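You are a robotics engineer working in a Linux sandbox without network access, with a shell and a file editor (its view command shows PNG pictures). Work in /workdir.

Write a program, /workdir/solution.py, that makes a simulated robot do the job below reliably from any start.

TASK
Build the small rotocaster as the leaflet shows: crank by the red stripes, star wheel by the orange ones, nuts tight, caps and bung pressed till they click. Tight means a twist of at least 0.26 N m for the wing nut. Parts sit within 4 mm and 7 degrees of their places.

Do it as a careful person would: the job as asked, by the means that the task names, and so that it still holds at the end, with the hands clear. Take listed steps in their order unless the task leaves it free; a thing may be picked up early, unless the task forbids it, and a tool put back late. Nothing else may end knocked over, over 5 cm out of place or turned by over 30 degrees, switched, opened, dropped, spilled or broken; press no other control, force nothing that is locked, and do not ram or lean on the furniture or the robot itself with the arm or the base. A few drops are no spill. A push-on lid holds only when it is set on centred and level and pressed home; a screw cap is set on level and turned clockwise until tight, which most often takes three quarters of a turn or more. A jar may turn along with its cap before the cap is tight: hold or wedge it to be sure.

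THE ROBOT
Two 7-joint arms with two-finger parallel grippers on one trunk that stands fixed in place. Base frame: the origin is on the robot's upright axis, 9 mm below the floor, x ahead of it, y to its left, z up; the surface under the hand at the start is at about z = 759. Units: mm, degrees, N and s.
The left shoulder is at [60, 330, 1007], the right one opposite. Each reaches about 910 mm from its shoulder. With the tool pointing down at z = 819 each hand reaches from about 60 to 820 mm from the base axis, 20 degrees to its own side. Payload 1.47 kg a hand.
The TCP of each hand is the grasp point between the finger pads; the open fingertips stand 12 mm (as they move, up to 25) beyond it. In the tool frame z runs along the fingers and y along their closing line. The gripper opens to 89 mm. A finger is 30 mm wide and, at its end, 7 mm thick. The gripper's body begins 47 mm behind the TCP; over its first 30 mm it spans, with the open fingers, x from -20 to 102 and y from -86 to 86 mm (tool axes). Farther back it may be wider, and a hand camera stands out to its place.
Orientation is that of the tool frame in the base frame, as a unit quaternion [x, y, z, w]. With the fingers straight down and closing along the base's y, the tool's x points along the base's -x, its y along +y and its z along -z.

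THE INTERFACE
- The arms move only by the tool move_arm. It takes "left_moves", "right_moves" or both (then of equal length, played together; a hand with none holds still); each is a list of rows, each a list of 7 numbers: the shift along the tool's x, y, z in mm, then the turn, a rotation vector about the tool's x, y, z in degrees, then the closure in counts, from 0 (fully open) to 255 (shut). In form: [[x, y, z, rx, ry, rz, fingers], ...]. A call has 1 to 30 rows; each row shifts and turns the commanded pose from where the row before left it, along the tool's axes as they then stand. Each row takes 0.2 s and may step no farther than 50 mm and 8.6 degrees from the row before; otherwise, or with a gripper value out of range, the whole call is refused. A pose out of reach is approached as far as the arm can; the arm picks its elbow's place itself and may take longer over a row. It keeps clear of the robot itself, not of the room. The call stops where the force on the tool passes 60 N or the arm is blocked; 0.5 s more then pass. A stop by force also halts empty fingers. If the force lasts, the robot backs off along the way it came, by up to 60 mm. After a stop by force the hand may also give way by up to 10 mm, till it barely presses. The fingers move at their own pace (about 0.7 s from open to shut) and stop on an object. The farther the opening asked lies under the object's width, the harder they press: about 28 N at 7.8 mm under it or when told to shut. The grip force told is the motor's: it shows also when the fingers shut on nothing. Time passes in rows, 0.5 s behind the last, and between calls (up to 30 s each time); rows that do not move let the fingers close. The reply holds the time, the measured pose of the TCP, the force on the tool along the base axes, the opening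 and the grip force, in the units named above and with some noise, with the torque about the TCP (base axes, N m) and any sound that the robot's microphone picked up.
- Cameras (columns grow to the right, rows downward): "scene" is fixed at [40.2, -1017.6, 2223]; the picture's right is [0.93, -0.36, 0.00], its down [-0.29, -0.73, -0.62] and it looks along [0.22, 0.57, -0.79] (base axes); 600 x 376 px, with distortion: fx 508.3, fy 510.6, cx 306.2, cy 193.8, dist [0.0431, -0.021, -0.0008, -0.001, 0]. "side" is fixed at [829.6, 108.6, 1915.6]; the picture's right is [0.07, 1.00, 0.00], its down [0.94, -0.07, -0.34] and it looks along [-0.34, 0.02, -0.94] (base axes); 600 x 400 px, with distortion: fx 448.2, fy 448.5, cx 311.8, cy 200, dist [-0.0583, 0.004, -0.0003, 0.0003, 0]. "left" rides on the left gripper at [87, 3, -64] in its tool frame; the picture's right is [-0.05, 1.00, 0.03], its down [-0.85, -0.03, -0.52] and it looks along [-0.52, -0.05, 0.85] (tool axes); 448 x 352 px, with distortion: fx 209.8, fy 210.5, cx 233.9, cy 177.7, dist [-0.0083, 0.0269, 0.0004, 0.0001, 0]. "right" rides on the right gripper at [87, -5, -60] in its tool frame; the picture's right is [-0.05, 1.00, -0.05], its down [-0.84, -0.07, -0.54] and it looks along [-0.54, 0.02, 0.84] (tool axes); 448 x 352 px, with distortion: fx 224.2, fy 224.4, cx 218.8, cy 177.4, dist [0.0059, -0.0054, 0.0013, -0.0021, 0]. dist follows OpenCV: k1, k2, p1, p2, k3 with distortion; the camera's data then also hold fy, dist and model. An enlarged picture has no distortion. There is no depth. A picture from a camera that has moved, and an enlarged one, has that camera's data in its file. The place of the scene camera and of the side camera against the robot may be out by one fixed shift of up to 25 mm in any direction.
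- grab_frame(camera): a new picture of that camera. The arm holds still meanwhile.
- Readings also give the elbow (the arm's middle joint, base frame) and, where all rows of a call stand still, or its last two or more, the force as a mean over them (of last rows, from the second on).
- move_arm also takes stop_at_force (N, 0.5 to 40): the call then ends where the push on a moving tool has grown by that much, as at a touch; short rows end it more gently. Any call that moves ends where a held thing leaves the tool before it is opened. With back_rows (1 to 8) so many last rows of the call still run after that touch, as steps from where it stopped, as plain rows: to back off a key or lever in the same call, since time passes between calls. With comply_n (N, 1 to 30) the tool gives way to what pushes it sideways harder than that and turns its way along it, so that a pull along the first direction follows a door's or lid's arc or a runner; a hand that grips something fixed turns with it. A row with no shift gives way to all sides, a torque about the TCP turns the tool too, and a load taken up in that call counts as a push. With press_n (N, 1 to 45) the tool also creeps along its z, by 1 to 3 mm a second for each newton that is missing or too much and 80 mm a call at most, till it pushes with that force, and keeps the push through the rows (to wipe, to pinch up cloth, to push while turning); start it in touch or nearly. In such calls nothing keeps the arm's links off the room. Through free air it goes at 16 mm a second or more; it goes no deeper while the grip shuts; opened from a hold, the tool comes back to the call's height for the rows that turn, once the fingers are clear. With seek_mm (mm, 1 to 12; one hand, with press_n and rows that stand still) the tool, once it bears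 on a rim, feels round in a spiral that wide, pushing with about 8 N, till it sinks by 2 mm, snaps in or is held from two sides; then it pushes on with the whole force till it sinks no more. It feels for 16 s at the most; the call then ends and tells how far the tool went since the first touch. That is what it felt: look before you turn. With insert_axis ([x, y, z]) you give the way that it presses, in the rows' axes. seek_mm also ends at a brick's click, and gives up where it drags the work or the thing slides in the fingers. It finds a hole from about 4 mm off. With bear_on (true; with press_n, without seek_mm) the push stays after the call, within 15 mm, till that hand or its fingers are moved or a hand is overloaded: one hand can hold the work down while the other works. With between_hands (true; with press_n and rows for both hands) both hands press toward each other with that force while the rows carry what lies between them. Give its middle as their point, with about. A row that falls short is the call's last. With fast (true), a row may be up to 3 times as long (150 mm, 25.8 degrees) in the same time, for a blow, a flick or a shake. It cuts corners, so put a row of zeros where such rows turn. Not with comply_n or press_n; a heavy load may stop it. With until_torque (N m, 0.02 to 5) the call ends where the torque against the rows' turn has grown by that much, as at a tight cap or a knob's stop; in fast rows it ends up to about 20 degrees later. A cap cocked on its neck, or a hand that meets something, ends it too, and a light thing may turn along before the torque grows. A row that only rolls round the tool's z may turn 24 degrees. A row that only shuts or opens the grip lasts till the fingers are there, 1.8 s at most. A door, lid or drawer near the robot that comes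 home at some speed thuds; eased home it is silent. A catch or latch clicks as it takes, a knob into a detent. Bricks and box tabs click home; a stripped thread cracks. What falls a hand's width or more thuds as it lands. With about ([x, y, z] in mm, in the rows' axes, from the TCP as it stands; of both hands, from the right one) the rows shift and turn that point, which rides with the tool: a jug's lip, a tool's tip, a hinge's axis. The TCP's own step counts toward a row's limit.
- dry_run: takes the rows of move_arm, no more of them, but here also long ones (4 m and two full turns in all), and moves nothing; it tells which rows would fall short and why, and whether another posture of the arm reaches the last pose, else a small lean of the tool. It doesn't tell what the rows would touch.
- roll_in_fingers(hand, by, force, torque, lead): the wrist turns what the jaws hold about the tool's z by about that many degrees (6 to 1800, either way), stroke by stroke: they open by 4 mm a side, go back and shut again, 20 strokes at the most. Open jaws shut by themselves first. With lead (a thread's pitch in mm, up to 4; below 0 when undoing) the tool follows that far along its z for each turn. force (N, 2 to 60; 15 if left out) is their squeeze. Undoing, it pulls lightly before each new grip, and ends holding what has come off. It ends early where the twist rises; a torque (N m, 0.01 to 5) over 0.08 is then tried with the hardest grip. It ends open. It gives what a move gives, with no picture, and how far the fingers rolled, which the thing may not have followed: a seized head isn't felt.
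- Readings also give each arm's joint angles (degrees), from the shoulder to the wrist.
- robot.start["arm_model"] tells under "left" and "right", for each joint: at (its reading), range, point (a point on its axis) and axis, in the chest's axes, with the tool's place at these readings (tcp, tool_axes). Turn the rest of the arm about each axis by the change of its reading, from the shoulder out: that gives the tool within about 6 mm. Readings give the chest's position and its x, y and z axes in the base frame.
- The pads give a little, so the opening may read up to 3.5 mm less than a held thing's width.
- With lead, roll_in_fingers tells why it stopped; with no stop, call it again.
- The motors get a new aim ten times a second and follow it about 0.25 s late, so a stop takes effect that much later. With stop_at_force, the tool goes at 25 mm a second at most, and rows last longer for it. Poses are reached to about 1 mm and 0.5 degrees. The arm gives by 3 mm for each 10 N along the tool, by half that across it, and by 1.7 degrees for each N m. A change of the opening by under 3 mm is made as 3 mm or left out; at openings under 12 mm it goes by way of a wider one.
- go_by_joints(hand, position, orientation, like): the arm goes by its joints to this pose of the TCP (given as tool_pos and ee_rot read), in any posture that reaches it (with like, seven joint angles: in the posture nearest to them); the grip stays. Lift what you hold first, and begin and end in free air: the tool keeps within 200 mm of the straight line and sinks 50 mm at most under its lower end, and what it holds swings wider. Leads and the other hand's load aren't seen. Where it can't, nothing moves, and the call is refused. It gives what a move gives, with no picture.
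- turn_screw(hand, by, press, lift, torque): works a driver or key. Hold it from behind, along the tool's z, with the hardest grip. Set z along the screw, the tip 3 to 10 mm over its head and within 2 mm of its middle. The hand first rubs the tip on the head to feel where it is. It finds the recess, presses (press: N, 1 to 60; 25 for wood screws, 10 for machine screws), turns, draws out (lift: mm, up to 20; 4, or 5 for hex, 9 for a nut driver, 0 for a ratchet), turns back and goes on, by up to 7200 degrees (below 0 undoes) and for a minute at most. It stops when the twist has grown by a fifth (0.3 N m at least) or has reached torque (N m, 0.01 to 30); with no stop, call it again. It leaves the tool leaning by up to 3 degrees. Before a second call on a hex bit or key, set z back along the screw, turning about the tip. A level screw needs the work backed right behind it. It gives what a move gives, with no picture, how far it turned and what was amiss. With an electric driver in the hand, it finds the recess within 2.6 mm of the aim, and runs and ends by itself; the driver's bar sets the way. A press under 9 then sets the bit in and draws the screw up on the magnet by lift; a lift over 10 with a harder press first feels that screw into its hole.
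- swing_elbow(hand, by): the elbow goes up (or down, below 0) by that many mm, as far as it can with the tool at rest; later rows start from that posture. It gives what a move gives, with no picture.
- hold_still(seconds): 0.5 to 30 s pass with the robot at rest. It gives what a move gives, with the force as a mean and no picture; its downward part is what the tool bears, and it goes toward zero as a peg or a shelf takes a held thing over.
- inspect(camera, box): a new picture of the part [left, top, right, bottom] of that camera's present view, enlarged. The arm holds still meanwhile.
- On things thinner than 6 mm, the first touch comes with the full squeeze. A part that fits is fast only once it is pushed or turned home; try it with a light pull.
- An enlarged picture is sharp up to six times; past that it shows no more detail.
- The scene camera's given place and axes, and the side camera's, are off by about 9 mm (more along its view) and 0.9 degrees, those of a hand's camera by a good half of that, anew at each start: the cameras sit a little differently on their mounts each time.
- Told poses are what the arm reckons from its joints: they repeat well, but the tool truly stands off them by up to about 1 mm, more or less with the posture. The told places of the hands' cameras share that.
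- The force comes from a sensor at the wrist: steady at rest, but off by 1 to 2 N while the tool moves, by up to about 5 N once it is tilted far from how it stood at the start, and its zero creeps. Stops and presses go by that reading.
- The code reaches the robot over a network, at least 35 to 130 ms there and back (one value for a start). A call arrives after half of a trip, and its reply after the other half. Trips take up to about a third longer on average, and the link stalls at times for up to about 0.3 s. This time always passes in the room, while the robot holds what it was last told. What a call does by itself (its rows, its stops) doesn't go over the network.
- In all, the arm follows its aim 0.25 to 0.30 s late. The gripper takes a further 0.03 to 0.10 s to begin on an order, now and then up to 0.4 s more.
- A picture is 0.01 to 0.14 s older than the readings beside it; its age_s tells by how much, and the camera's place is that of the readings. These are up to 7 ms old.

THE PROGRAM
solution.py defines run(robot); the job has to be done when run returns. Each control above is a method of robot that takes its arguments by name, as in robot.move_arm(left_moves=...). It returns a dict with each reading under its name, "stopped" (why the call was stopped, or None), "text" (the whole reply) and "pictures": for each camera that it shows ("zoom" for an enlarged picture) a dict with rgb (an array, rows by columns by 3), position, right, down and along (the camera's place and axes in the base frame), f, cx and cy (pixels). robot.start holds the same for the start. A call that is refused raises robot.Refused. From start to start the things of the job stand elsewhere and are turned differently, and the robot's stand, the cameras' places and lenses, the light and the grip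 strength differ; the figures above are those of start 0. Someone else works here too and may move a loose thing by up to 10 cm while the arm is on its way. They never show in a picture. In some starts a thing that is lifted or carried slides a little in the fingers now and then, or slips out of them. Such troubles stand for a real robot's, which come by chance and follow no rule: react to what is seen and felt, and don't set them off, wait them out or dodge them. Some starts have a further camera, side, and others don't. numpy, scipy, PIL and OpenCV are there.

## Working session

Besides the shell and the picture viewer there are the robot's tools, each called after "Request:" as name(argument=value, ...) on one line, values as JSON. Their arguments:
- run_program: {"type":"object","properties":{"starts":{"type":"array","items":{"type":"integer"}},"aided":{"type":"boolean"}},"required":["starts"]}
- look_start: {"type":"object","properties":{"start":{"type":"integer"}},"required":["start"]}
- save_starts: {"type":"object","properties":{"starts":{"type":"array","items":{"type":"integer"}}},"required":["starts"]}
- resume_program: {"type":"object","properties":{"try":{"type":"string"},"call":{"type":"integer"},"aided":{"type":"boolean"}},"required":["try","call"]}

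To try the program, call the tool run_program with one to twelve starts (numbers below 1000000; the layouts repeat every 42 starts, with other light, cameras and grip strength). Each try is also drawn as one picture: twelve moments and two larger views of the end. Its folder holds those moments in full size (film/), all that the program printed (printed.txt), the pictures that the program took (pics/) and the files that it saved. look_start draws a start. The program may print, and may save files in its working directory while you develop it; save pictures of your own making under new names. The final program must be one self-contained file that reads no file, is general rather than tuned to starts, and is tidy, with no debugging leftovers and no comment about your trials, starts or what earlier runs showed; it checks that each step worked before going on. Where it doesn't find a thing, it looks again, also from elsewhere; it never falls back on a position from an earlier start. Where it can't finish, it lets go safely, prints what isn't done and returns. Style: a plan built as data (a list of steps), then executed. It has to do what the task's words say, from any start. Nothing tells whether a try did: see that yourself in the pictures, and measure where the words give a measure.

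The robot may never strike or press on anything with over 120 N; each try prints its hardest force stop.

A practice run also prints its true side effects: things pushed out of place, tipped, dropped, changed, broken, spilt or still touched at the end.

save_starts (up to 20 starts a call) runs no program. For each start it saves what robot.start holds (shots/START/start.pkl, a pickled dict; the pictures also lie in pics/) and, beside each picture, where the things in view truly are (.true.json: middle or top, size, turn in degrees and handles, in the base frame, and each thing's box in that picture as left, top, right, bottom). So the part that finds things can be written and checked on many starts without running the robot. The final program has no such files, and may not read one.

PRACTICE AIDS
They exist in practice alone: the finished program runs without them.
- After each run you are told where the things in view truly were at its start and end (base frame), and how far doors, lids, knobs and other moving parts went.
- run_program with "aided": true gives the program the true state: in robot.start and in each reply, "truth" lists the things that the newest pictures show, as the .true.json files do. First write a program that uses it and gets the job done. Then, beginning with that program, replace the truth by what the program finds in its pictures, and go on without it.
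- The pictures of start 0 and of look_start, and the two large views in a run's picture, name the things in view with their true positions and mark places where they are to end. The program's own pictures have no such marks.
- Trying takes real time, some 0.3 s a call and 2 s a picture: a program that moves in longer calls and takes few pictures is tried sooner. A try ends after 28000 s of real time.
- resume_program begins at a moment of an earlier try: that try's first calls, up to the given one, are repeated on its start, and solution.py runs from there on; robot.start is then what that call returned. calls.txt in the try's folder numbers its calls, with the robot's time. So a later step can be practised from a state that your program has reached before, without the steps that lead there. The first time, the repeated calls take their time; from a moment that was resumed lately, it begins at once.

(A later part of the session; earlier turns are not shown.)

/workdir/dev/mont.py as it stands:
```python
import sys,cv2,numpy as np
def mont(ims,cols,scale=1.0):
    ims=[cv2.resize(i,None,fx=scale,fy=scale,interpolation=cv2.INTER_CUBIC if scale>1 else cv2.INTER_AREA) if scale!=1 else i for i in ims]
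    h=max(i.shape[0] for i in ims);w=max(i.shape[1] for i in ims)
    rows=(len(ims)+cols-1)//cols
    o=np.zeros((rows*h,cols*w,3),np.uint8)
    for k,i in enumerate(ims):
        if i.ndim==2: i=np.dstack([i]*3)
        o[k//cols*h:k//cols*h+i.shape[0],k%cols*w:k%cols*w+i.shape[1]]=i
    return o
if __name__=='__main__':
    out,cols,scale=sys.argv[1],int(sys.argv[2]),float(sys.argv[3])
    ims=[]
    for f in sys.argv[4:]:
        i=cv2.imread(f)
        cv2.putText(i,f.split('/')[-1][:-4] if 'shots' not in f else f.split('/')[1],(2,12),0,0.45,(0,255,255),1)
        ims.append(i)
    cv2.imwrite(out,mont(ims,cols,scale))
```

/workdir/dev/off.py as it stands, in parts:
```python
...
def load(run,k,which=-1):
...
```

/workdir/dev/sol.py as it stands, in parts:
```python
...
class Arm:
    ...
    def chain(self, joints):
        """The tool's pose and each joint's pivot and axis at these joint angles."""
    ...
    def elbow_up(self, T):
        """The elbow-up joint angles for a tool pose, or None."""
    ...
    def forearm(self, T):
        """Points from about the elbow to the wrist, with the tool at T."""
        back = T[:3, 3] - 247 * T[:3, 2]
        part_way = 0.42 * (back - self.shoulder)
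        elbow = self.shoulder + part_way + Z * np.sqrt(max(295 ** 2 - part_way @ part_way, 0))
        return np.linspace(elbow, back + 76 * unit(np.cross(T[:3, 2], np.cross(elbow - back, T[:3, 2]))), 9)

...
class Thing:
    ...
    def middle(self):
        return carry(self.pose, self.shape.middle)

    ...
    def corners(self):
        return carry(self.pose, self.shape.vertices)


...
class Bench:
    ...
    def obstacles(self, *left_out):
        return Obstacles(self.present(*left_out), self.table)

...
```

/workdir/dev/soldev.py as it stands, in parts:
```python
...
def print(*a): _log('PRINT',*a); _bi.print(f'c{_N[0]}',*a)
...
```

```bash
cd /workdir; cat src/h_handling.py
```

```text
# ---------------------------------------------------------------------------
# Taking, carrying and putting in
# ---------------------------------------------------------------------------

PLAUSIBLE, SEEN, CLEARLY_SEEN = 0.25, 0.5, 0.7
OVERSHOOT = 8  # a part that goes this far beyond its place has missed it
LIGHT_PULL = 1.5  # N
EASY_REACH = 600
HOOK_GAP, RUN_UP, HAUL = 80, 80, 44  # the hand's opening, its level way in and its pull, for drawing the board nearer
LOOK_ALIKES = {"lower mould": "upper mould"}
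# Where a part is tried, one after the other: mm along the line of sight and across it.
PECKS = [(0, 0), (0, 0), (1, 0), (-1, 0), (0, 0.9), (0, -0.9), (2, 0), (-2, 0), (1, 1), (-1, -1), (1, -1), (-1, 1)]


def sight(bench, arm, thing, spread, slack):
    """Fits a thing to a fresh close picture; returns its pose and how well the picture bears that out."""
    view = arm.look(np.vstack([thing.corners + offset for offset in slack * np.array([X, -X, Y, -Y])]), 1.1)
    if thing not in bench.placed.values() and not view.shows(view.project(thing.middle), 20):
        return thing.pose, SEEN
    screens = bench.screens(thing)
    T = fit(thing.shape, thing.pose, [view], spread, screens, slack)
    score = support(thing.shape, T, [view], screens)
    for twin in bench.named(LOOK_ALIKES.get(thing.name)) if not thing.host else ():
        if support(twin.shape, T, [view], screens) > max(score, SEEN):
            T, twin.pose = twin.pose, T
            return T, CLEARLY_SEEN
    return T, max(score, 1.35 * merit(thing.shape, T, [view], screens))


def fit_in_hand(bench, arm, view, starts=()):
    """Finds how the load sits between the pads; False if it can't be made out.

    Where it no longer sits as it did, the starts, each a (slide down, swing) pair, are tried as well.
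    """
    thing, tool, screens = arm.load, view.carrier, bench.screens(arm.load)
    pads = tool @ pose(Z * (tip_reach(arm.gap) - 6))
    thing.pose = tool @ arm.hold
    within, plain = inverse(pads) @ thing.pose, exposure(view, thing.shape, thing.pose, screens)

    def trial(slide, swing, spread, slack):
        T = nudged(pads, [0, 0, -slide, *tool[:3, 1] * swing]) @ within
        T = fit(thing.shape, T, [view], spread, screens, slack, tool[:3, :3], pads[:3, 3])
        moved, borne = twist_between(pads, T @ inverse(within)), support(thing.shape, T, [view], screens)
        oddness = (0.03 * (max(moved[2], 0) + np.log1p(np.linalg.norm(moved[:3]))) + 0.003 * np.linalg.norm(moved[3:])
                   + 0.004 * slack + 0.3 * max(plain - exposure(view, thing.shape, T, screens), 0))
        hidden = concealed(view, thing.shape, T, screens)
        accounted = 0.7 * explained(view, thing.shape, T, hidden) + 0.3 * explained(view, thing.shape, T, hidden, thing.pose)
        return (borne * accounted ** 0.5 - oddness if borne > SEEN else -1), T

    trials = [trial(0, 0, [0.8, 0.5, 0.4, 0.2, 0.5, 0.2], 2)]
    for slide, swing in starts:
        if max(score for score, _ in trials) < (0.85 if slide < 10 and not swing else 0.7):
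            trials.append(trial(slide, swing, [0.9 + slide / 8, 0.5, 2.5, 0.4, 4.5, 0.4], 6.5))
        if max(score for score, _ in trials) < 0.6 and slide < 10:
            trials.append(trial(slide, swing, [1.5, 1, 2.5, 3, 4.5, 2], 8))
    score, T = max(trials, key=lambda entry: entry[0])
    if score > PLAUSIBLE:
        thing.pose, arm.hold = T, inverse(tool) @ T
    return score > PLAUSIBLE


def check_hold(bench, arm):
    corners = carry(arm.tool @ arm.hold, arm.load.shape.vertices)
    view = arm.look(np.vstack([corners, corners - 15 * Z]), 1.3)
    return fit_in_hand(bench, arm, view, itertools.product(range(0, 45, 5), (0, -12, 12, -25, 25)))


def opening(bench, T, width):
    """The widest useful gap with which the hand has room on its way down to T."""
    obstacles = bench.obstacles()

    def worth(gap):
        room = min(obstacles.clearance(shifted(T, Z * up), gap) for up in (0, 15, 35))
        return room + 0.01 * gap if room > 0.5 else -gap

    return max((min(width + extra, FULL_GAP) for extra in (20, 14, 9, 6)), key=worth)


def withdraw(bench, arm):
    arm.move(shifted(arm.aim, Z * 20), stride=8)
    arm.move(arm.within_reach(shifted(arm.aim, Z * 20)), bench.over(arm, arm.aim, 35))


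def take(bench, thing, transfer):
    """Grips a thing; False if it turns out to lie so that the transfer must be planned anew."""
    arm, grasp = transfer.arm, transfer.start @ inverse(transfer.hold)
    bench.venture = [grasp]
    arm.set_gap(transfer.width + 30)
    bench.travel(arm, bench.over(arm, grasp, 50))
    T, score = sight(bench, arm, thing, on_table(4), 7)
    if score < (SEEN if thing.examined else CLEARLY_SEEN):
        if score > 0.8 * SEEN and not thing.examined and examine(bench, thing) > CREDIBLE:
            return False
        thing.astray = True
        raise Trouble(f"the {thing.name} isn't where it was")
    moved = np.abs(carry(T, thing.shape.vertices) - thing.corners).max()
    grasp, thing.pose = T @ inverse(thing.pose) @ grasp, T
    if moved > 6 or bench.obstacles(thing).clearance(grasp, min(transfer.width + 6, FULL_GAP)) < 0.3:
        return False
    arm.set_gap(opening(bench, grasp, transfer.width))
    fingertips = carry(grasp, box_corners(hand_boxes(transfer.width)[:2]))[:, 2].min()
    arm.settle(shifted(grasp, Z * (thing.corners[:, 2].max() + 8 - fingertips)), Z * 20, -Z)
    arm.tare()
    if arm.advance(-Z, arm.aim[2, 3] - grasp[2, 3], 5, 3):
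        if arm.tool[2, 3] - grasp[2, 3] > 2.5:
            raise Trouble(f"the fingers met something on their way round the {thing.name}")
        arm.move(shifted(arm.aim, Z * (1 + tip_reach(transfer.width) - tip_reach(arm.gap))))
    arm.grip(0)
    if not max(transfer.width - 4.5, 1.5) < arm.gap < transfer.width + 2:
        thing.astray, thing.examined = arm.gap < 1.5, False
        arm.grip(opening(bench, arm.tool, max(arm.gap, transfer.width)))
        raise Trouble(f"the fingers missed the {thing.name}")
    arm.hold = shifted(transfer.hold, carry(inverse(arm.tool), grasp[:3, 3]) * [1, 0, 1])
    arm.load, arm.held_gap = thing, arm.gap
    bench.venture = [transfer.goal @ inverse(transfer.hold)]
    return True


def draw_out(arm, way, depth):
    """Draws the load back out of its place, unless a light pull shows that it is fast there."""
    start = arm.aim
    arm.move(shifted(start, -4 * way), stride=2)
    arm.load.fast = arm.force @ way > LIGHT_PULL
    arm.move(start if arm.load.fast else shifted(start, -way * (depth + 5)), stride=4)


def let_go(bench, arm):
    """Opens and withdraws the hand, and makes sure that its load has neither come along nor fallen."""
    thing, arm.load, arm.heard = arm.load, None, ""
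    thing.pose, thing.examined = arm.tool @ arm.hold, False
    gap = opening(bench, arm.tool, arm.gap + 1)
    arm.grip(gap)
    withdraw(bench, arm)
    if all(arm.grip(0) > 1.5 for _ in range(2)):
        arm.load, arm.held_gap = thing, arm.gap
    thing.astray = not arm.load and "thud" in arm.heard
    if arm.load or thing.astray:
        bench.unbuild(thing)
        raise Trouble(f"the {thing.name} didn't stay where it was let go")
    arm.grip(gap)


def set_down(bench, arm, T):
    """Sets the load down on the table, in the pose T or below it."""
    thing = arm.load
    bench.travel(arm, bench.over(arm, T @ inverse(arm.hold), 25, SLIDE))
    sure = check_hold(bench, arm)
    poised = shifted(T @ inverse(arm.hold), Z * 6)
    arm.move(bench.over(arm, poised, 15))
    arm.advance(-Z, arm.aim[2, 3] - poised[2, 3], 3)
    arm.advance(-Z, HOP + 12, 2.5, 1.2)
    let_go(bench, arm)
    thing.pose = shifted(T, (thing.pose - T)[:3, 3] * [1, 1, 0])
    thing.pose[2, 3] += bench.table - thing.corners[:, 2].min()
    thing.astray = not sure


def put_aside(bench, arm):
    """Sets the load down at a free spot, however it sits in the hand."""
    thing, kind, seat = arm.load, KINDS[arm.load.name], inverse(arm.hold)
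    planner, spots = Planner(bench, thing), free_spots(bench, thing)
    for hop, up in itertools.product((HOP, 3 * HOP), kind.ups + kind.odd_ups):
        poses = [shifted(U, Z * hop) for T in lying(thing, spots, up) for U in alike(thing, T)]
        cost, T = planner.best_end(arm, np.reshape(poses, (-1, 4, 4)), seat, seat, arm.gap, 0 * Z, MOST_COST)
        if cost < np.inf:
            return set_down(bench, arm, T)
    raise Trouble(f"there is no room to set the {thing.name} down")


def arrival_for(bench, step):
    back = bench.placed[step.host].pose[:3, :3] @ step.way * [-1, -1, 0] * (step.depth + 8) * (step.way[2] == 0)
    return Arrival(back, step.part == "wing nut")


def next_transfer(bench, step, parts):
    """That one of the parts which is easiest to bring to its place, its next transfer, and whether that is its last."""
    planners = [planner for planner in (Planner(bench, part) for part in parts) if planner.can_take()]
    goal, arrival, route, thing = goal_of(bench, step), arrival_for(bench, step), [], None
    for find, good_enough in ((Planner.direct, 0), (Planner.relayed, 30)):
        for planner in planners if route_cost(route) > good_enough else ():
            better = find(planner, goal, arrival, route_cost(route))
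            route, thing = (better, planner.thing) if better else (route, thing)
    if route:
        return thing, route[0], len(route) == 1
    for worst, planner in itertools.product((MOST_COST / 2, MOST_COST), planners):
        first = planner.detour(goal, arrival, worst)
        if first:
            return planner.thing, first, False
    for part in parts:
        part.astray = True
    raise Trouble(f"no {step.part} lies so that it can be taken")


def goal_of(bench, step):
    return bench.placed[step.host].pose @ bench.sized(step.at)


def parts_at(bench, step):
    """The parts that were put in at the step's place."""
    return [part for part in bench.named(step.part)
            if part.place is not None and np.linalg.norm((part.pose - goal_of(bench, step))[:3, 3]) < 25]


def misfits_at(bench, step):
    return [part for part in parts_at(bench, step) if not part.host]


def fetch(bench, step):
    """Gets the step's part into a hand, gripped so that it can be put in; returns that transfer."""
    host = bench.placed[step.host]
    for _ in range(8):
        loose, misfits = [part for part in bench.named(step.part) if not part.host], misfits_at(bench, step)
        thing, transfer, last = next_transfer(bench, step, misfits or loose)
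        arm = transfer.arm
        if take(bench, thing, transfer):
            if misfits and step.finish != "set":
                draw_out(arm, host.pose[:3, :3] @ step.way, step.depth)
            if not thing.fast:
                arm.move(shifted(arm.aim, Z * 30), stride=10)
            if thing.fast or last:
                return transfer
            set_down(bench, arm, transfer.goal)
            bench.shun_venture()
            if not lies_as_usual(thing):
                thing.astray = examine(bench, thing) < CREDIBLE
    raise Trouble(f"no good grip on the {step.part} was found")


def find_host(bench, arm, host):
    """Finds just where the host stands; a poor sighting will do only if the whole build was looked at lately."""
    board, start = bench.placed["board"], arm.aim
    wary, board.examined = not board.examined, False
    least = SEEN * (1.15 if wary else 0.8)
    T, score = sight(bench, arm, host, on_table(3, 1), 8)
    if score < least:
        arm.move(bench.over(arm, shifted(start, start[:3, 0] * 35), 55))
        T, score = max((T, score), sight(bench, arm, host, on_table(3, 1), 8), key=lambda entry: entry[1])
        arm.move(start)
    if score >= least:
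        bench.shift(host, T)
    displaced = host.host and (np.abs(offset_from_place(host, host.host.pose)) > np.repeat([6, 3], 3)).any()
    if score < least or wary and displaced:
        bench.doubted = True
        raise Trouble(f"the {host.name} isn't where it was")


def beyond_reach(bench, step):
    """Whether the step's place is so far off that no hand holds the part there with ease."""
    goal = goal_of(bench, step)
    part, *_ = parts_at(bench, step) or [Thing(step.part, bench.shape(step.part), goal)]
    return (all(np.linalg.norm((goal[:3, 3] - arm.shoulder)[:2]) > EASY_REACH for arm in bench.arms)
            and not Planner(bench, part).transfer([goal], [goal], arrival_for(bench, step), 20))


def hooks(bench, end):
    """Tool poses that have one finger behind the socket at this end of the board, and room to pull."""
    loose = Obstacles([thing for thing in bench.present(bench.placed["board"]) if not thing.host], bench.table)
    for side, lean in itertools.product((1, -1), (56, 60)):
        R = turn(-Z * 90 * side) @ tool_axes(0, -Y * lean)
        tips = np.array([111.3, 32 * side, 25]) * bench.scale + [HOOK_GAP / 2 - 5, 0, 17]
        T = end @ pose(tips - R[:, 2] * tip_reach(HOOK_GAP), R)
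        if loose.clearance(shifted(T, end[:3, 0] * HAUL), HOOK_GAP) > 2:
            yield T


def draw_nearer(bench):
    """Slides the board lengthwise toward the robot, with all that is built on it."""
    board = bench.placed["board"]
    end = board.pose @ pose(R=turn(Z * 180 * (board.pose[0, 0] > 0)))
    arm, T = easiest(bench, hooks(bench, end), HOOK_GAP, run_up=RUN_UP)
    way, back, seat = end[:3, 0], level_back(T, RUN_UP), inverse(board.pose) @ T
    arm.set_gap(HOOK_GAP)
    bench.travel(arm, bench.over(arm, shifted(T, back), 40))
    find_host(bench, arm, board)
    start = shifted(board.pose @ seat, back)
    arm.settle(start, Z * 15, unit(back))
    if arm.advance(-unit(back), RUN_UP, 5):
        arm.move(start, stride=10)
        raise Trouble("the finger met something on its way behind the socket")
    hooked, bench.doubted = arm.aim, True
    arm.advance(way, HAUL, 30)
    gone = (arm.aim - hooked)[:3, 3] - 6 * way
    bench.shift(board, shifted(board.pose, gone))
    arm.move(shifted(hooked, gone), shifted(start, gone), stride=8)


def host_in(bench, views, host, place):
    """The host's pose as the views show it, truest near this place within it."""
    tilt = np.clip(12 / host.shape.radius, 0.05, 0.3)
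    return fit(host.shape, host.pose, views, [1, 1, 0.5, tilt, tilt, 0.3], bench.screens(host), 3,
               pivot=(host.pose @ place)[:3, 3])


def line_up(bench, arm, step, place, starts):
    """Looks at the load and its host together; returns the tool pose that puts the one in its place."""
    host, skin = bench.placed[step.host], arm.load.shape.skin
    ahead = carry(place, skin) @ step.way
    leading = skin[ahead > ahead.max() - 28]
    mouth = carry(host.pose @ shifted(place, -step.way * step.depth), leading)
    around = mouth.mean(0) + 25 * np.vstack([np.eye(3), -np.eye(3)])
    view = arm.look(np.vstack([carry(arm.tool @ arm.hold, leading), mouth, around]), 1.5)
    if not fit_in_hand(bench, arm, view, starts) and starts:
        raise Trouble(f"the {arm.load.name} has shifted in the fingers")
    return host_in(bench, [view], host, place) @ place @ inverse(arm.hold)


def feel_in(arm, home, way, force):
    """Eases the load along `way` toward the tool pose `home`; returns how far short of that it ends."""
    def short():
        return (home - arm.tool)[:3, 3] @ way

    before = np.inf
    for _ in range(8):
        touched = arm.advance(way, max(short(), -1) + 3, 3, 1.5)
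        before = min(before, short())
        if touched or way[2] > -0.5:
            arm.press(way, force)
            if before - short() < 0.6 or short() < 0.5:
                break
            before = short()
        elif short() < -OVERSHOOT:
            break
        arm.ease(way)
    return short()


def sweep(arm):
    """Moves a cap to and fro, so that its legs push an axle that lies on a prong back into the fork."""
    start = shifted(arm.aim, Z * 1.5)
    arm.move(start, stride=2)
    for side in (1, -1):
        arm.advance(side * arm.load.pose[:3, 0], 10, 4, 1.5)
        arm.move(start, stride=2)


def insert(bench, step, transfer):
    """Brings the load into its place, and keeps hold of it; returns that place, within the host."""
    arm, host, thing = transfer.arm, bench.placed[step.host], transfer.arm.load
    place, depth, finish = inverse(host.pose) @ transfer.goal, step.depth * bench.scale, FINISHES[step.finish]
    proud = max(finish.proud, min(depth / 4, 3.5))

    def poised():
        return host.pose @ shifted(place, -step.way * (depth + 5)) @ inverse(arm.hold)

    bench.travel(arm, bench.over(arm, poised(), 25, SLIDE))
    if not check_hold(bench, arm):
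        raise Trouble(f"the {thing.name} can't be made out in the hand")
    find_host(bench, arm, host)
    way, home = host.pose[:3, :3] @ step.way, host.pose @ place @ inverse(arm.hold)
    if arm.posture(poised()) is None or bench.obstacles(thing).clearance(shifted(home, Z), arm.gap) < 0.1:
        raise Trouble(f"the {thing.name} has shifted too far in the fingers")
    arm.move(bench.over(arm, poised(), 15))
    arm.move(shifted(poised(), Z * (arm.aim - poised())[2, 3]))
    if all(arm.advance(-Z, (arm.aim - poised())[2, 3], 4) for _ in range(2)):
        raise Trouble(f"the {thing.name} met something on its way down")
    for hand in bench.arms:
        hand.heard = ""
    arm.tare()
    for count, (along, across) in enumerate(PECKS):
        home = line_up(bench, arm, step, place, [(0, 0), (5, 0)])
        aside = unit(np.cross(way, thing.middle - (arm.tool @ arm.mount)[:3, 3]))
        home = shifted(home, along * np.cross(aside, way) + across * aside)
        arm.settle(shifted(home, -way * (depth + 3)), arm.hold[:3, 3], way)
        short = feel_in(arm, home, way, finish.nudge)
        if short < -OVERSHOOT:
            break
        arm.ease(way)
        if short < proud:
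            miss = twist_between(line_up(bench, arm, step, place, []) @ arm.hold, thing.pose)
            if -miss[:3] @ way < proud + 1.5:
                return place
        if step.finish == "click" and short > depth - 1.5 and count % 4 == 2:
            sweep(arm)
        arm.move(shifted(arm.aim, -way * (depth + 5 - min(short, depth))), stride=4)
    bench.doubted = True
    raise Trouble(f"the {thing.name} won't go in")


def put_in(bench, step):
    transfer = fetch(bench, step)
    thing = transfer.arm.load
    if not thing.fast:
        thing.place = insert(bench, step, transfer)
    thing.host, bench.placed[step.label] = bench.placed[step.host], thing
```

```bash
cd /workdir; cat src/hh_finishing.py src/i_plan.py; cat dev/off.py dev/pl.py
```

```text
# ---------------------------------------------------------------------------
# Making parts fast, and checking them
# ---------------------------------------------------------------------------

TIGHT = 0.26  # N m
PITCH, STUD_END = 1.0, 9  # the studs' thread, and how far they stand over the batten
JUST_CLEAR = 1.2  # how far over the batten a nut is run down to
WINGS_FREE = 50  # the opening at which the fingers pass round a nut's wings


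def offset_from_place(thing, host_pose):
    """How a thing is shifted and turned off its place, in the host's axes; a round one's place turns with it."""
    within = inverse(host_pose) @ thing.pose
    if thing.name in ("wing nut", "bung", "peg"):
        thing.place = pose(thing.place[:3, 3], turn(Z * heading(within[:3, 0])))
    return min((twist_between(thing.place, T) for T in alike(thing, within)), key=np.linalg.norm)


def seen_in_place(bench, step, views, proud):
    """Whether the views show the part in its place, or at most `proud` mm short of it; notes where it is if so."""
    thing, host = bench.placed[step.label], bench.placed[step.host]
    screens, spread = bench.screens(thing), np.repeat([1.5, min(80 / thing.shape.radius, 2)], 3)

    def measure(host_pose):
        shift, tilt = offset_from_place(thing, host_pose).reshape(2, 3)
        excused = step.way * np.clip(shift @ step.way, -proud, 0)
        return excused, shift - excused, np.linalg.norm(tilt)

    starts = host.pose @ shifted(thing.place, measure(host.pose)[0]), thing.pose
    fits = [fit(thing.shape, T, views, spread, screens, 5) for T in starts]
    borne = [support(thing.shape, T, views, screens) for T in fits]
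    thing.pose = fits[int(borne[1] > borne[0] + 0.15)]
    excused, shift, tilt = measure(host_in(bench, views, host, thing.place))
    leeway, play = 1.25 if len(views) > 1 else 1, np.array(step.play)
    seen = max(borne) > SEEN and np.linalg.norm(shift) < 4 * leeway and tilt < 5.2 * leeway
    thing.pose = host.pose @ shifted(thing.place, excused + np.clip(shift, -play, play)) if seen else starts[0]
    return seen


def check_closely(bench, step, proud=0):
    """Looks from several sides whether the part sits in its place, and if not, how it lies."""
    thing = bench.placed[step.label]
    views = look_round(bench, thing)
    if views and not seen_in_place(bench, step, views, proud):
        found = examine(bench, thing, views) > CREDIBLE
        lies = thing.pose
        if not (found and seen_in_place(bench, step, views, proud)):
            thing.pose, thing.astray, bench.doubted = lies, not found, True
            bench.unbuild(thing)
            raise Trouble(f"the {thing.name} doesn't sit in its place")


def check(bench, step, proud=0):
    thing = bench.placed[step.label]
    if not seen_in_place(bench, step, [bench.active.look(thing.corners, 1.8)], proud) and not thing.fast:
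        check_closely(bench, step, proud)


def release(bench, step, proud=0):
    if bench.active.load:
        let_go(bench, bench.active)
        check(bench, step, proud)


def confirm(bench, step):
    release(bench, step)
    check_closely(bench, step)


def press_home(bench, step):
    """Presses on the part with the shut fingers till it clicks."""
    thing = bench.placed[step.label]
    thing.fast |= any("snap" in arm.heard for arm in bench.arms)
    release(bench, step, 0 if thing.fast else FINISHES[step.finish].proud)
    if thing.fast:
        return
    top, poses = carry(thing.pose, Z * thing.shape.vertices[:, 2].max()), []
    for yaw, lean, axis in itertools.product(range(0, 360, 90), (0, -10, 10, -20, 20), (X, Y)):
        R = tool_axes(heading(thing.pose[:3, 0]) + yaw) @ turn(axis * lean)
        tip = [*-np.sign(R[2, :2].round(2)) * (14, 6), tip_reach(0)]
        poses.append(pose(top - R @ tip, R))
    arm, T = easiest(bench, poses, 0, thing)
    arm.set_gap(0)
    bench.travel(arm, bench.over(arm, T, 20))
    arm.grip(0)
    arm.settle(shifted(T, Z * 8), Z * 20, -Z)
    arm.tare()
    arm.advance(-Z, 13, 4, 1.5)
    for force, rock in [(12, 0), (20, 0), (28, 0), (36, 0), (45, 0), (45, 1.5), (45, 3), (53, 0)]:
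        if "snap" not in arm.heard:
            arm.press(-Z, force, [shifted(arm.yielded(-Z), rock * aside) for aside in (X, Y, -X, -Y, 0 * Z)])
    arm.ease(-Z)
    arm.move(shifted(arm.aim, Z * 15), stride=5)
    arm.set_gap(60)
    withdraw(bench, arm)
    thing.fast = "snap" in arm.heard
    check(bench, step)
    if not thing.fast:
        bench.unbuild(thing)
        raise Trouble(f"the {thing.name} didn't click")


def nut_height(nut):
    """How far the nut stands above the batten."""
    return (nut.pose - nut.host.pose @ nut.place)[2, 3]


def at_wings(bench, nut, yaw):
    """The tool's pose for holding the nut's wings, turned about as the yaw says."""
    wings = heading(nut.pose[:3, 0])
    return pose(nut.pose[:3, 3] + Z * (13 * bench.scale + tip_reach(3)), tool_axes(yaw + wrap(2 * (wings - yaw)) / 2))


def shut_on_wings(arm):
    arm.tare()
    if not 1.5 < arm.grip(0) < 5.5:
        raise Trouble("the fingers missed the nut's wings")


def open_from_wings(arm):
    arm.move(arm.tool, stride=3)
    arm.grip(WINGS_FREE)


@contextlib.contextmanager
def holding_nut(bench, step):
    """Has a hand hold the step's nut on its stud, and let go of it afterward."""
    arm, nut = bench.active, bench.placed[step.label]
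    if not arm.load:
        arm, T = easiest(bench, [at_wings(bench, nut, yaw) for yaw in (0, 180)], WINGS_FREE, nut)
        arm.set_gap(WINGS_FREE)
        bench.travel(arm, bench.over(arm, T, 35))
        find_host(bench, arm, nut.host)
        check(bench, step, STUD_END)
        T = at_wings(bench, nut, heading(T[:3, 0]))
        arm.settle(shifted(T, Z * 12), Z * 25, -Z)
        if arm.advance(-Z, 12, 5):
            raise Trouble("the fingers met something on their way round the nut")
    try:
        if not arm.load:
            shut_on_wings(arm)
        arm.load = None
        yield nut
    finally:
        open_from_wings(arm)
    withdraw(bench, arm)
    check(bench, step, STUD_END)


def twist(bench, nut, by, pace, **options):
    """Turns the nut clockwise, leaning on it lightly, stroke by stroke; True if that was stopped."""
    arm, sense = bench.active, np.sign(by)
    while by * sense > 2:
        room = arm.room_to_roll(sense)
        if room < min(abs(by), 15):
            open_from_wings(arm)
            T = at_wings(bench, nut, heading(arm.tool[:3, 0]))
            arm.move(*[shifted(T, Z) @ pose(R=turn(-Z * sense * back)) for back in (0, 90, 180)])
            arm.move(T @ pose(R=turn(Z * 180)))
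            shut_on_wings(arm)
            room += 180
        stroke, centre = min(abs(by), room, 28 * pace), nut.pose[:3, 3]
        turns = np.linspace(0, sense * stroke, int(np.ceil(stroke / pace)) + 1)[1:]
        stopped = arm.press(-Z, 4, [pose(centre, turn(-Z * a)) @ shifted(arm.aim, -centre) for a in turns], 2, **options)
        sunk = sense * (room - arm.room_to_roll(sense)) * PITCH / 360
        nut.pose, by = pose(centre - Z * sunk, turn(Z * heading(arm.tool[:3, 0]))), by - turns[-1]
        if stopped:
            return True
    return False


def screw_down(bench, step, torque=-np.inf, back_off=0):
    """Runs the nut down till it is just clear of the batten, and then on till it resists with this torque."""
    with holding_nut(bench, step) as nut:
        arm, gently = bench.active, True
        for _ in range(3):
            if nut_height(nut) > JUST_CLEAR + 1:
                twist(bench, nut, 360 * (nut_height(nut) - JUST_CLEAR) / PITCH, 8, until_torque=0.25)
        if nut_height(nut) > JUST_CLEAR + 2.5:
            raise Trouble("the nut doesn't run down its stud")
        for count in itertools.count():
            if arm.twist >= torque:
                break
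            if count > 90 or nut_height(nut) < -3:
                raise Trouble("the nut doesn't get tight")
            stopped = twist(bench, nut, 4.5, 1.2) if gently else twist(bench, nut, 36, 3, until_torque=0.15)
            gently = stopped or arm.twist > 0.08
        nut.fast |= torque > TIGHT
        twist(bench, nut, -back_off, 8)


# How a part is made fast, how hard it is nudged into its place before, and how proud of that it may stand then.
# One nut alone tips the batten: so the first is only run down, and the second backed off from its first touch,
# before they are tightened in turn.
Finish = collections.namedtuple("Finish", "action nudge proud")
FINISHES = {"set": Finish(release, 7, 2), "push": Finish(release, 7, 2.5), "confirm": Finish(confirm, 7, 2.5),
            "click": Finish(press_home, 6, 3.8), "plug": Finish(press_home, 8, 7),
            "run down": Finish(screw_down, 4, 8),
            "touch down": Finish(functools.partial(screw_down, torque=0.45 * TIGHT, back_off=80), 4, 8),
            "tighten": Finish(functools.partial(screw_down, torque=1.5 * TIGHT), 4, 8)}
# ---------------------------------------------------------------------------
# The build, in the leaflet's order
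# ---------------------------------------------------------------------------

# A part goes to the pose `at` within its host. It goes in along `way` (in the host's axes), and first
# meets the host `depth` mm short of its place. `finish` tells how it is made fast, and `play` how far
# it is free to shift in its place along the host's axes.
Step = collections.namedtuple("Step", "label part host at depth finish play way", defaults=("set", (0.5, 0.5, 0), -Z))
ACROSS = turn(Z * 90)
ALONG_X, ALONG_Y, LOOSE = (3, 0.5, 0), (0.5, 3, 0), (1.5, 1.5, 0)
ATTEMPTS = 10


def make_plan(upright_cap, frame_cap):
    crank = Step("crank", "crank", "outer frame", pose((143, 0, 18)), 18, "push", ALONG_X, -X)
    star_wheel = Step("star wheel", "star wheel", "inner frame", pose((0, -98, 18)), 18, "push", ALONG_Y, Y)
    first_nut = Step("first wing nut", "wing nut", "inner frame", pose((50.2, 0, 59.6)), 9, "run down", LOOSE)
    second_nut = Step("second wing nut", "wing nut", "inner frame", pose((-50.2, 0, 59.6)), 9, "touch down", LOOSE)
    return [
        Step("peg", "peg", "board", pose((22, 0, 7)), 14),
        Step("orange-side rest", "rest", "board", pose((0, -68.1, 9)), 12),
        Step("plain-side rest", "rest", "board", pose((0, 68.1, 9)), 12),
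        Step("red-side upright", "upright", "board", pose((130.1, 0, 9), ACROSS), 34),
        Step("plain-side upright", "upright", "board", pose((-130.1, 0, 9), ACROSS), 34),
        Step("outer frame", "outer frame", "board", pose((0, 0, 127.8)), 12, "set", ALONG_X),
        Step("inner frame", "inner frame", "outer frame", pose(), 12, "set", ALONG_Y),
        Step("red-side upright's cap", upright_cap, "red-side upright", pose((0, 0, 134.5)), 7.5, "click", ALONG_Y),
        Step("plain-side upright's cap", upright_cap, "plain-side upright", pose((0, 0, 134.5)), 7.5, "click", ALONG_Y),
        Step("orange-side frame cap", frame_cap, "outer frame", pose((0, -78.1, 14.8)), 8, "click", ALONG_Y),
        Step("plain-side frame cap", frame_cap, "outer frame", pose((0, 78.1, 14.8)), 8, "click", ALONG_Y),
        crank,
        star_wheel,
        Step("lower mould", "lower mould", "inner frame", pose((0, 0, 6)), 8),
        Step("upper mould", "upper mould", "lower mould", pose((0, 0, 21.8)), 6),
        Step("batten", "batten", "inner frame", pose((0, 0, 49.6)), 19),
        first_nut,
        second_nut,
        first_nut._replace(finish="tighten"),
        second_nut._replace(finish="tighten"),
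        first_nut._replace(finish="tighten"),
        Step("bung", "bung", "upper mould", pose((0, 0, 23.8)), 11, "plug"),
        crank._replace(finish="confirm"),
        star_wheel._replace(finish="confirm"),
    ]


def recover(bench):
    """After trouble, brings the working hand into free air, empty."""
    arm = bench.active
    if arm:
        withdraw(bench, arm)
        if arm.load:
            put_aside(bench, arm)


def catch_up(bench, step):
    """Finds again whatever is no longer where it was."""
    if bench.doubted:
        find_build(bench)
        bench.doubted = False
        if bench.latest and bench.latest.label == step.host and not misfits_at(bench, step):
            check(bench, bench.latest)
    for thing in [thing for thing in bench.things if thing.astray]:
        bench.things.remove(thing)
        bench.letdowns.append(thing.middle)
        search(bench, thing.name, near=thing.middle)
    if step.label not in bench.placed and all(part.host for part in bench.named(step.part)):
        search(bench, step.part)


def carry_out(bench, step):
    """Does one step, trying afresh after trouble; True if it is done."""
    for attempt in range(ATTEMPTS):
        try:
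            if attempt:
                recover(bench)
            if step.host not in bench.placed and not carry_out(bench, bench.latest):
                break
            catch_up(bench, step)
            if beyond_reach(bench, step):
                draw_nearer(bench)
                continue
            if step.label not in bench.placed:
                put_in(bench, step)
            FINISHES[step.finish].action(bench, step)
            bench.latest = step
            return True
        except Trouble as trouble:
            print(f"{step.label}: {trouble}")
            bench.shun_venture()
    return False


def stand_back(bench):
    """Leaves the hands empty and out of the way; a load that can't be put aside is set down on the spot."""
    for last_try in (False, False, True):
        arm = bench.active
        with contextlib.suppress(Trouble):
            if arm and arm.load and last_try:
                arm.advance(-Z, arm.aim[2, 3] - bench.table, 3)
                let_go(bench, arm)
            if arm:
                recover(bench)
                bench.park(arm)


def run(robot):
    bench, undone = Bench(robot), None
    try:
        survey(bench)
        undone = make_plan(*read_leaflet(bench))
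        while undone and carry_out(bench, undone[0]):
            del undone[0]
    except Trouble as trouble:
        print(trouble)
    stand_back(bench)
    if undone is None:
        print("Not done: nothing is built.")
    else:
        print("Not done: " + ", ".join(dict.fromkeys(step.label for step in undone)) if undone else "The rotocaster is built.")
import sys; sys.path.insert(0,'/workdir/dev')
from soldev import *
import soldev as sd
from builtins import print
sd._log=lambda *a:None
import sol
for _n in ("sight","fit_in_hand","host_in","examine","candidates"): globals()[_n]=getattr(sol,_n)
from mont import mont
import pickle,json,glob,time
np.set_printoptions(precision=2,suppress=True,linewidth=170)
NAMES={'caster base board':'board','frame rest':'rest','striker peg':'peg','lower mould half':'lower mould','upper mould half':'upper mould','clamp batten':'batten','black bearing cap':'black cap','blue bearing cap':'blue cap'}
def data(r):
    D,S=pickle.load(open(r+'/data.pkl','rb'))
    for d in D: d['dir']=r
    return D,S
def mkview(d):
    if isinstance(d['rgb'],tuple):
        f=open(d['dir']+'/rgb.bin','rb'); f.seek(d['rgb'][0]); d['rgb']=cv2.imdecode(np.frombuffer(f.read(d['rgb'][1]),np.uint8),1)
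    v=View.__new__(View); K=d['K']
    View.__init__(v,dict(f=K[0,0],fy=K[1,1],cx=K[0,2]+.5,cy=K[1,2]+.5,rgb=d['rgb']),d['carrier'],d['mount'])
    v.hand=v.side=d['side']; v.name=d.get('name'); v.fingers=Arm.fingers(NS(gap=d.get('gap',88.8))); v.told=d.get('told',d['carrier']); v.jacobian=d.get('jacobian')
    return v
def truth(k):
    out=[]
    for f in sorted(glob.glob(f'/workdir/shots/{k}/pics/*.true.json')):
        for t in json.load(open(f))['things']:
            if not any(t['centre']==u['centre'] for u in out): t['name']=NAMES.get(t['name'],t['name']); out.append(t)
    return out
def overlay(v,items,k=1,screens=None):
    im=cv2.resize(v.rgb.clip(0,255).astype(np.uint8)[...,::-1],None,fx=k,fy=k,interpolation=cv2.INTER_CUBIC)
    for sh,T in items:
        i,px,n,o=visible_edges(v,sh,T,[x for x in items if x[1] is not T] if screens is None else screens)
        for p,oo in zip((px+.5)*k-.5,o): im[int(round(p[1])),int(round(p[0]))]=(0,255,0) if oo else (255,255,0)
    return im[::-1,::-1].copy()
def views(k,run='008'):
    D,s,z=pickle.load(open(f'/workdir/runs/{run}_start{k}/cal.pkl','rb')); V=[]
    for d in D:
        v=mkview(d); v.mount=d['cal']; v.hand=v.side; V.append(v)
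    return V,s,z
from types import SimpleNamespace as NS
def fakebench(k): return Bench(NS(start=pickle.load(open(f'/workdir/shots/{k}/start.pkl','rb'))))
def compare(b,k):
    tr=truth(k); o=[]
    for t in b.things:
        e=min([np.linalg.norm((t.middle-u['centre'])[:2]) for u in tr if u['name']==t.name],default=-1)
        o.append(f"{t.name[:7]}:{getattr(t,'score',0):.2f}/{e:.0f}".replace('0.','.').replace('/-1',''))
    print(k,round(b.scale,3),round(b.table,1),missing(b),' '.join(o))
def load(run,k,which=-1):
    r=f'/workdir/runs/{run:03d}_start{k}'; D,S=data(r); f=Bench(NS(start=pickle.load(open(r+'/start.pkl','rb'))))
    s=[s for s in S if s['label']==which][0] if isinstance(which,str) else S[which] if which<30 else [s for s in S if s['call']==which][-1]
    b=sd._thaw(s,f)
    class L(list):
        def __getitem__(self,i):
            if isinstance(i,slice): return [self[j] for j in range(len(D))[i]]
            v=mkview(D[i]); v.arm=b.arms[v.side=='right']; v.mount=v.arm.mount; v.gap=D[i]['gap']; v.d=D[i]; return v
    return b,L(D)
from off import *
def plan(b,label,verbose=True):
    step=[s for s in make_plan(*b.caps) if s.label==label][0]; t=time.time()
    parts=[p for p in b.named(step.part) if not p.host]; keep=[p.pose for p in parts]; route=[]; thing=None
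    try:
        for _ in range(6):
            thing,tr,last=next_transfer(b,step,parts); route.append(tr)
            if last: break
            thing.pose=tr.goal
            for T in sum(Planner(b,Thing(thing.name,thing.shape,tr.start)).stops(),[]) if thing.name in RIGHTING else ():
                for U in drops(Thing(thing.name,thing.shape,tr.start),T):
                    if np.allclose(U[:3,:3],tr.goal[:3,:3],atol=1e-3) or any(np.allclose(A[:3,:3],tr.goal[:3,:3],atol=1e-3) for A in alike(thing,U)): thing.pose=pose(tr.goal[:3,3],T[:3,:3])
            thing.pose=shifted(thing.pose,Z*(b.table-thing.corners[:,2].min()))
        else: route=[]
    except Trouble: thing,route=None,[]
    for p,k in zip(parts,keep): p.astray=False; p.pose=k
    if not verbose: return route,thing
    print(label,round(time.time()-t,1),*[f"{p.arm.side[0]}{p.cost:.0f}{[int(round(angle((T@inverse(p.hold))[:3,2],-Z))) for T in(p.start,p.goal)]}{p.goal[:2,3].round()}" for p in route])
```

```bash
cd /workdir; ls runs/040_start66 | head -20; grep -n "forearm\|leant" runs/*/printed.txt | grep -v "040_start66" | cut -c1-170 | awk -F: '{c[$1]++; if (c[$1]<=2) print}' | tail -40; sed -n 1,30p dev/rd.py; grep -A22 "^429\b" runs/040_start66/texts.txt | head -40
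```

```text
calls.txt
data.pkl
film
film.png
log.txt
pics
printed.txt
rgb.bin
solution.py
start.pkl
states.pkl
texts.txt
import sys,re
t=open(f'/workdir/runs/{sys.argv[1]}/texts.txt').read(); s=sys.argv[2]
B={int(m.split()[0]):m for m in re.split(r'\n(?=\d+ [a-z_]+ \{)',t)}
for a in sys.argv[3:]:
    lo,hi=(a.split('-')*2)[:2]
    for c in range(int(lo),int(hi)+1):
        print(c,B[c].split()[1][:4],*[(re.search(f'{s}_{k}: (.*)',B[c]) or [0,''])[1].replace(', ',' ') for k in('tool_pos','contact_force','moment','finger_gap','grasp_force')],(re.search('heard.*',B[c]) or [''])[0][:50])
429 move_arm {} 
 clock: 689.7
left_tool_pos: [540.9, -179.7, 837.2]
left_ee_rot: [0.823, -0.339, 0.423, 0.172]
left_contact_force: [0.6, -0.3, -2.2]
left_moment: [-0.14, -0.12, -0.01]
left_finger_gap: 57.2
left_grasp_force: 0.1
left_joint angles: [53.5, 41.9, -8.0, 111.8, -1.5, -27.7, 7.2]
left_elbow: [205.1, 146.0, 1189.9]
right_tool_pos: [280.4, -680.1, 1120.4]
right_ee_rot: [0.88, -0.476, 0.002, -0.001]
right_contact_force: [0.6, -1.0, 0.0]
right_moment: [0.15, 0.09, -0.02]
right_finger_gap: 58.1
right_grasp_force: 0.1
right_joint angles: [-55.7, -11.8, -1.9, 104.2, -0.2, 87.4, -0.8]
right_elbow: [54.1, -324.1, 1304.9]
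left joints allow a turn about the tool's z of: [320.0, -310.0]
the left forearm leant on something, up to 50 N
chest position: [-0.1, -0.0, 1007.0]
chest axes: [[1.0, 0.0, 0.0001], [0.0, 1.0, 0.0], [-0.0001, 0.0, 1.0]]
heard: pop
```

```bash
cd /workdir; grep -c "leant on" runs/0[23][0-9]*/texts.txt runs/04*/texts.txt | grep -v ":0"; cat > dev/tmp.py <<'E'
from off import *
b,V=load(40,66,434)
arm=b.arms[0]
j=np.array([53.5, 41.9, -8.0, 111.8, -1.5, -27.7, 7.2])
T,piv,ax=arm.chain(j)
print(T[:3,3],T[:3,2]); print(piv); print(ax)
print('model forearm',arm.forearm(T))
for t in b.things: print(t.name,t.middle.round(), t.corners[:,2].max().round())
ob=b.obstacles()
P=ob.points[ob.points[:,2]>b.table+40]
F=arm.forearm(T)
d=np.linalg.norm(P[:,None]-F,axis=-1); i,k=np.unravel_index(d.argmin(),d.shape); print(d.min(),P[i],k)
print(arm.elbow_up(T))
E
cd dev; python3 tmp.py
```

```text
runs/025_start3/texts.txt:14
runs/025_start6/texts.txt:39
runs/040_start66/texts.txt:14
[ 541.47 -179.76  837.42] [ 0.58 -0.57 -0.58]
[[  60.1   329.98 1007.  ]
 [  60.1   329.98 1007.  ]
 [ 176.44  172.66 1225.07]
 [ 205.34  145.9  1190.32]
 [ 374.14   -1.23  919.88]
 [ 374.14   -1.23  919.88]
 [ 454.73  -94.28  924.67]]
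[[ 0.    0.   -1.  ]
 [ 0.8   0.59  0.  ]
 [-0.4   0.54 -0.74]
 [ 0.73  0.67  0.09]
 [-0.36  0.27  0.89]
 [ 0.75  0.65  0.1 ]
 [-0.58  0.57  0.58]]
model forearm [[ 202.2   175.06 1202.89]
 [ 234.42  151.35 1179.86]
 [ 266.64  127.65 1156.84]
 [ 298.86  103.94 1133.82]
 [ 331.08   80.24 1110.8 ]
 [ 363.3    56.53 1087.77]
 [ 395.52   32.83 1064.75]
 [ 427.75    9.12 1041.73]
 [ 459.97  -14.59 1018.7 ]]
board [454. 124. 779.] 797.0
leaflet [887.  14. 907.] 1058.0
rack [ 718. -224.  769.] 781.0
outer frame [445. 122. 891.] 904.0
inner frame [454. 133. 911.] 943.0
rest [445. 188. 821.] 878.0
rest [463.  60. 821.] 878.0
upright [333. 106. 833.] 900.0
upright [577. 142. 833.] 900.0
bung [ 723. -309.  793.] 808.0
batten [ 429. -114.  761.] 766.0
crank [302. -52. 765.] 774.0
star wheel [ 810. -319.  777.] 797.0
upper mould [ 439. -544.  767.] 777.0
lower mould [ 492. -425.  769.] 782.0
peg [433. 121. 786.] 808.0
blue cap [577. 142. 902.] 912.0
blue cap [333. 106. 902.] 912.0
black cap [ 513. -284.  763.] 770.0
black cap [ 546. -180.  763.] 770.0
wing nut [ 349. -278.  767.] 777.0
wing nut [524. -18. 767.] 777.0
132.00310664458493 [452.83  41.86 899.59] 8
[ 54.56  41.99  -9.65 111.8   -3.16 -27.74   9.47]
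```

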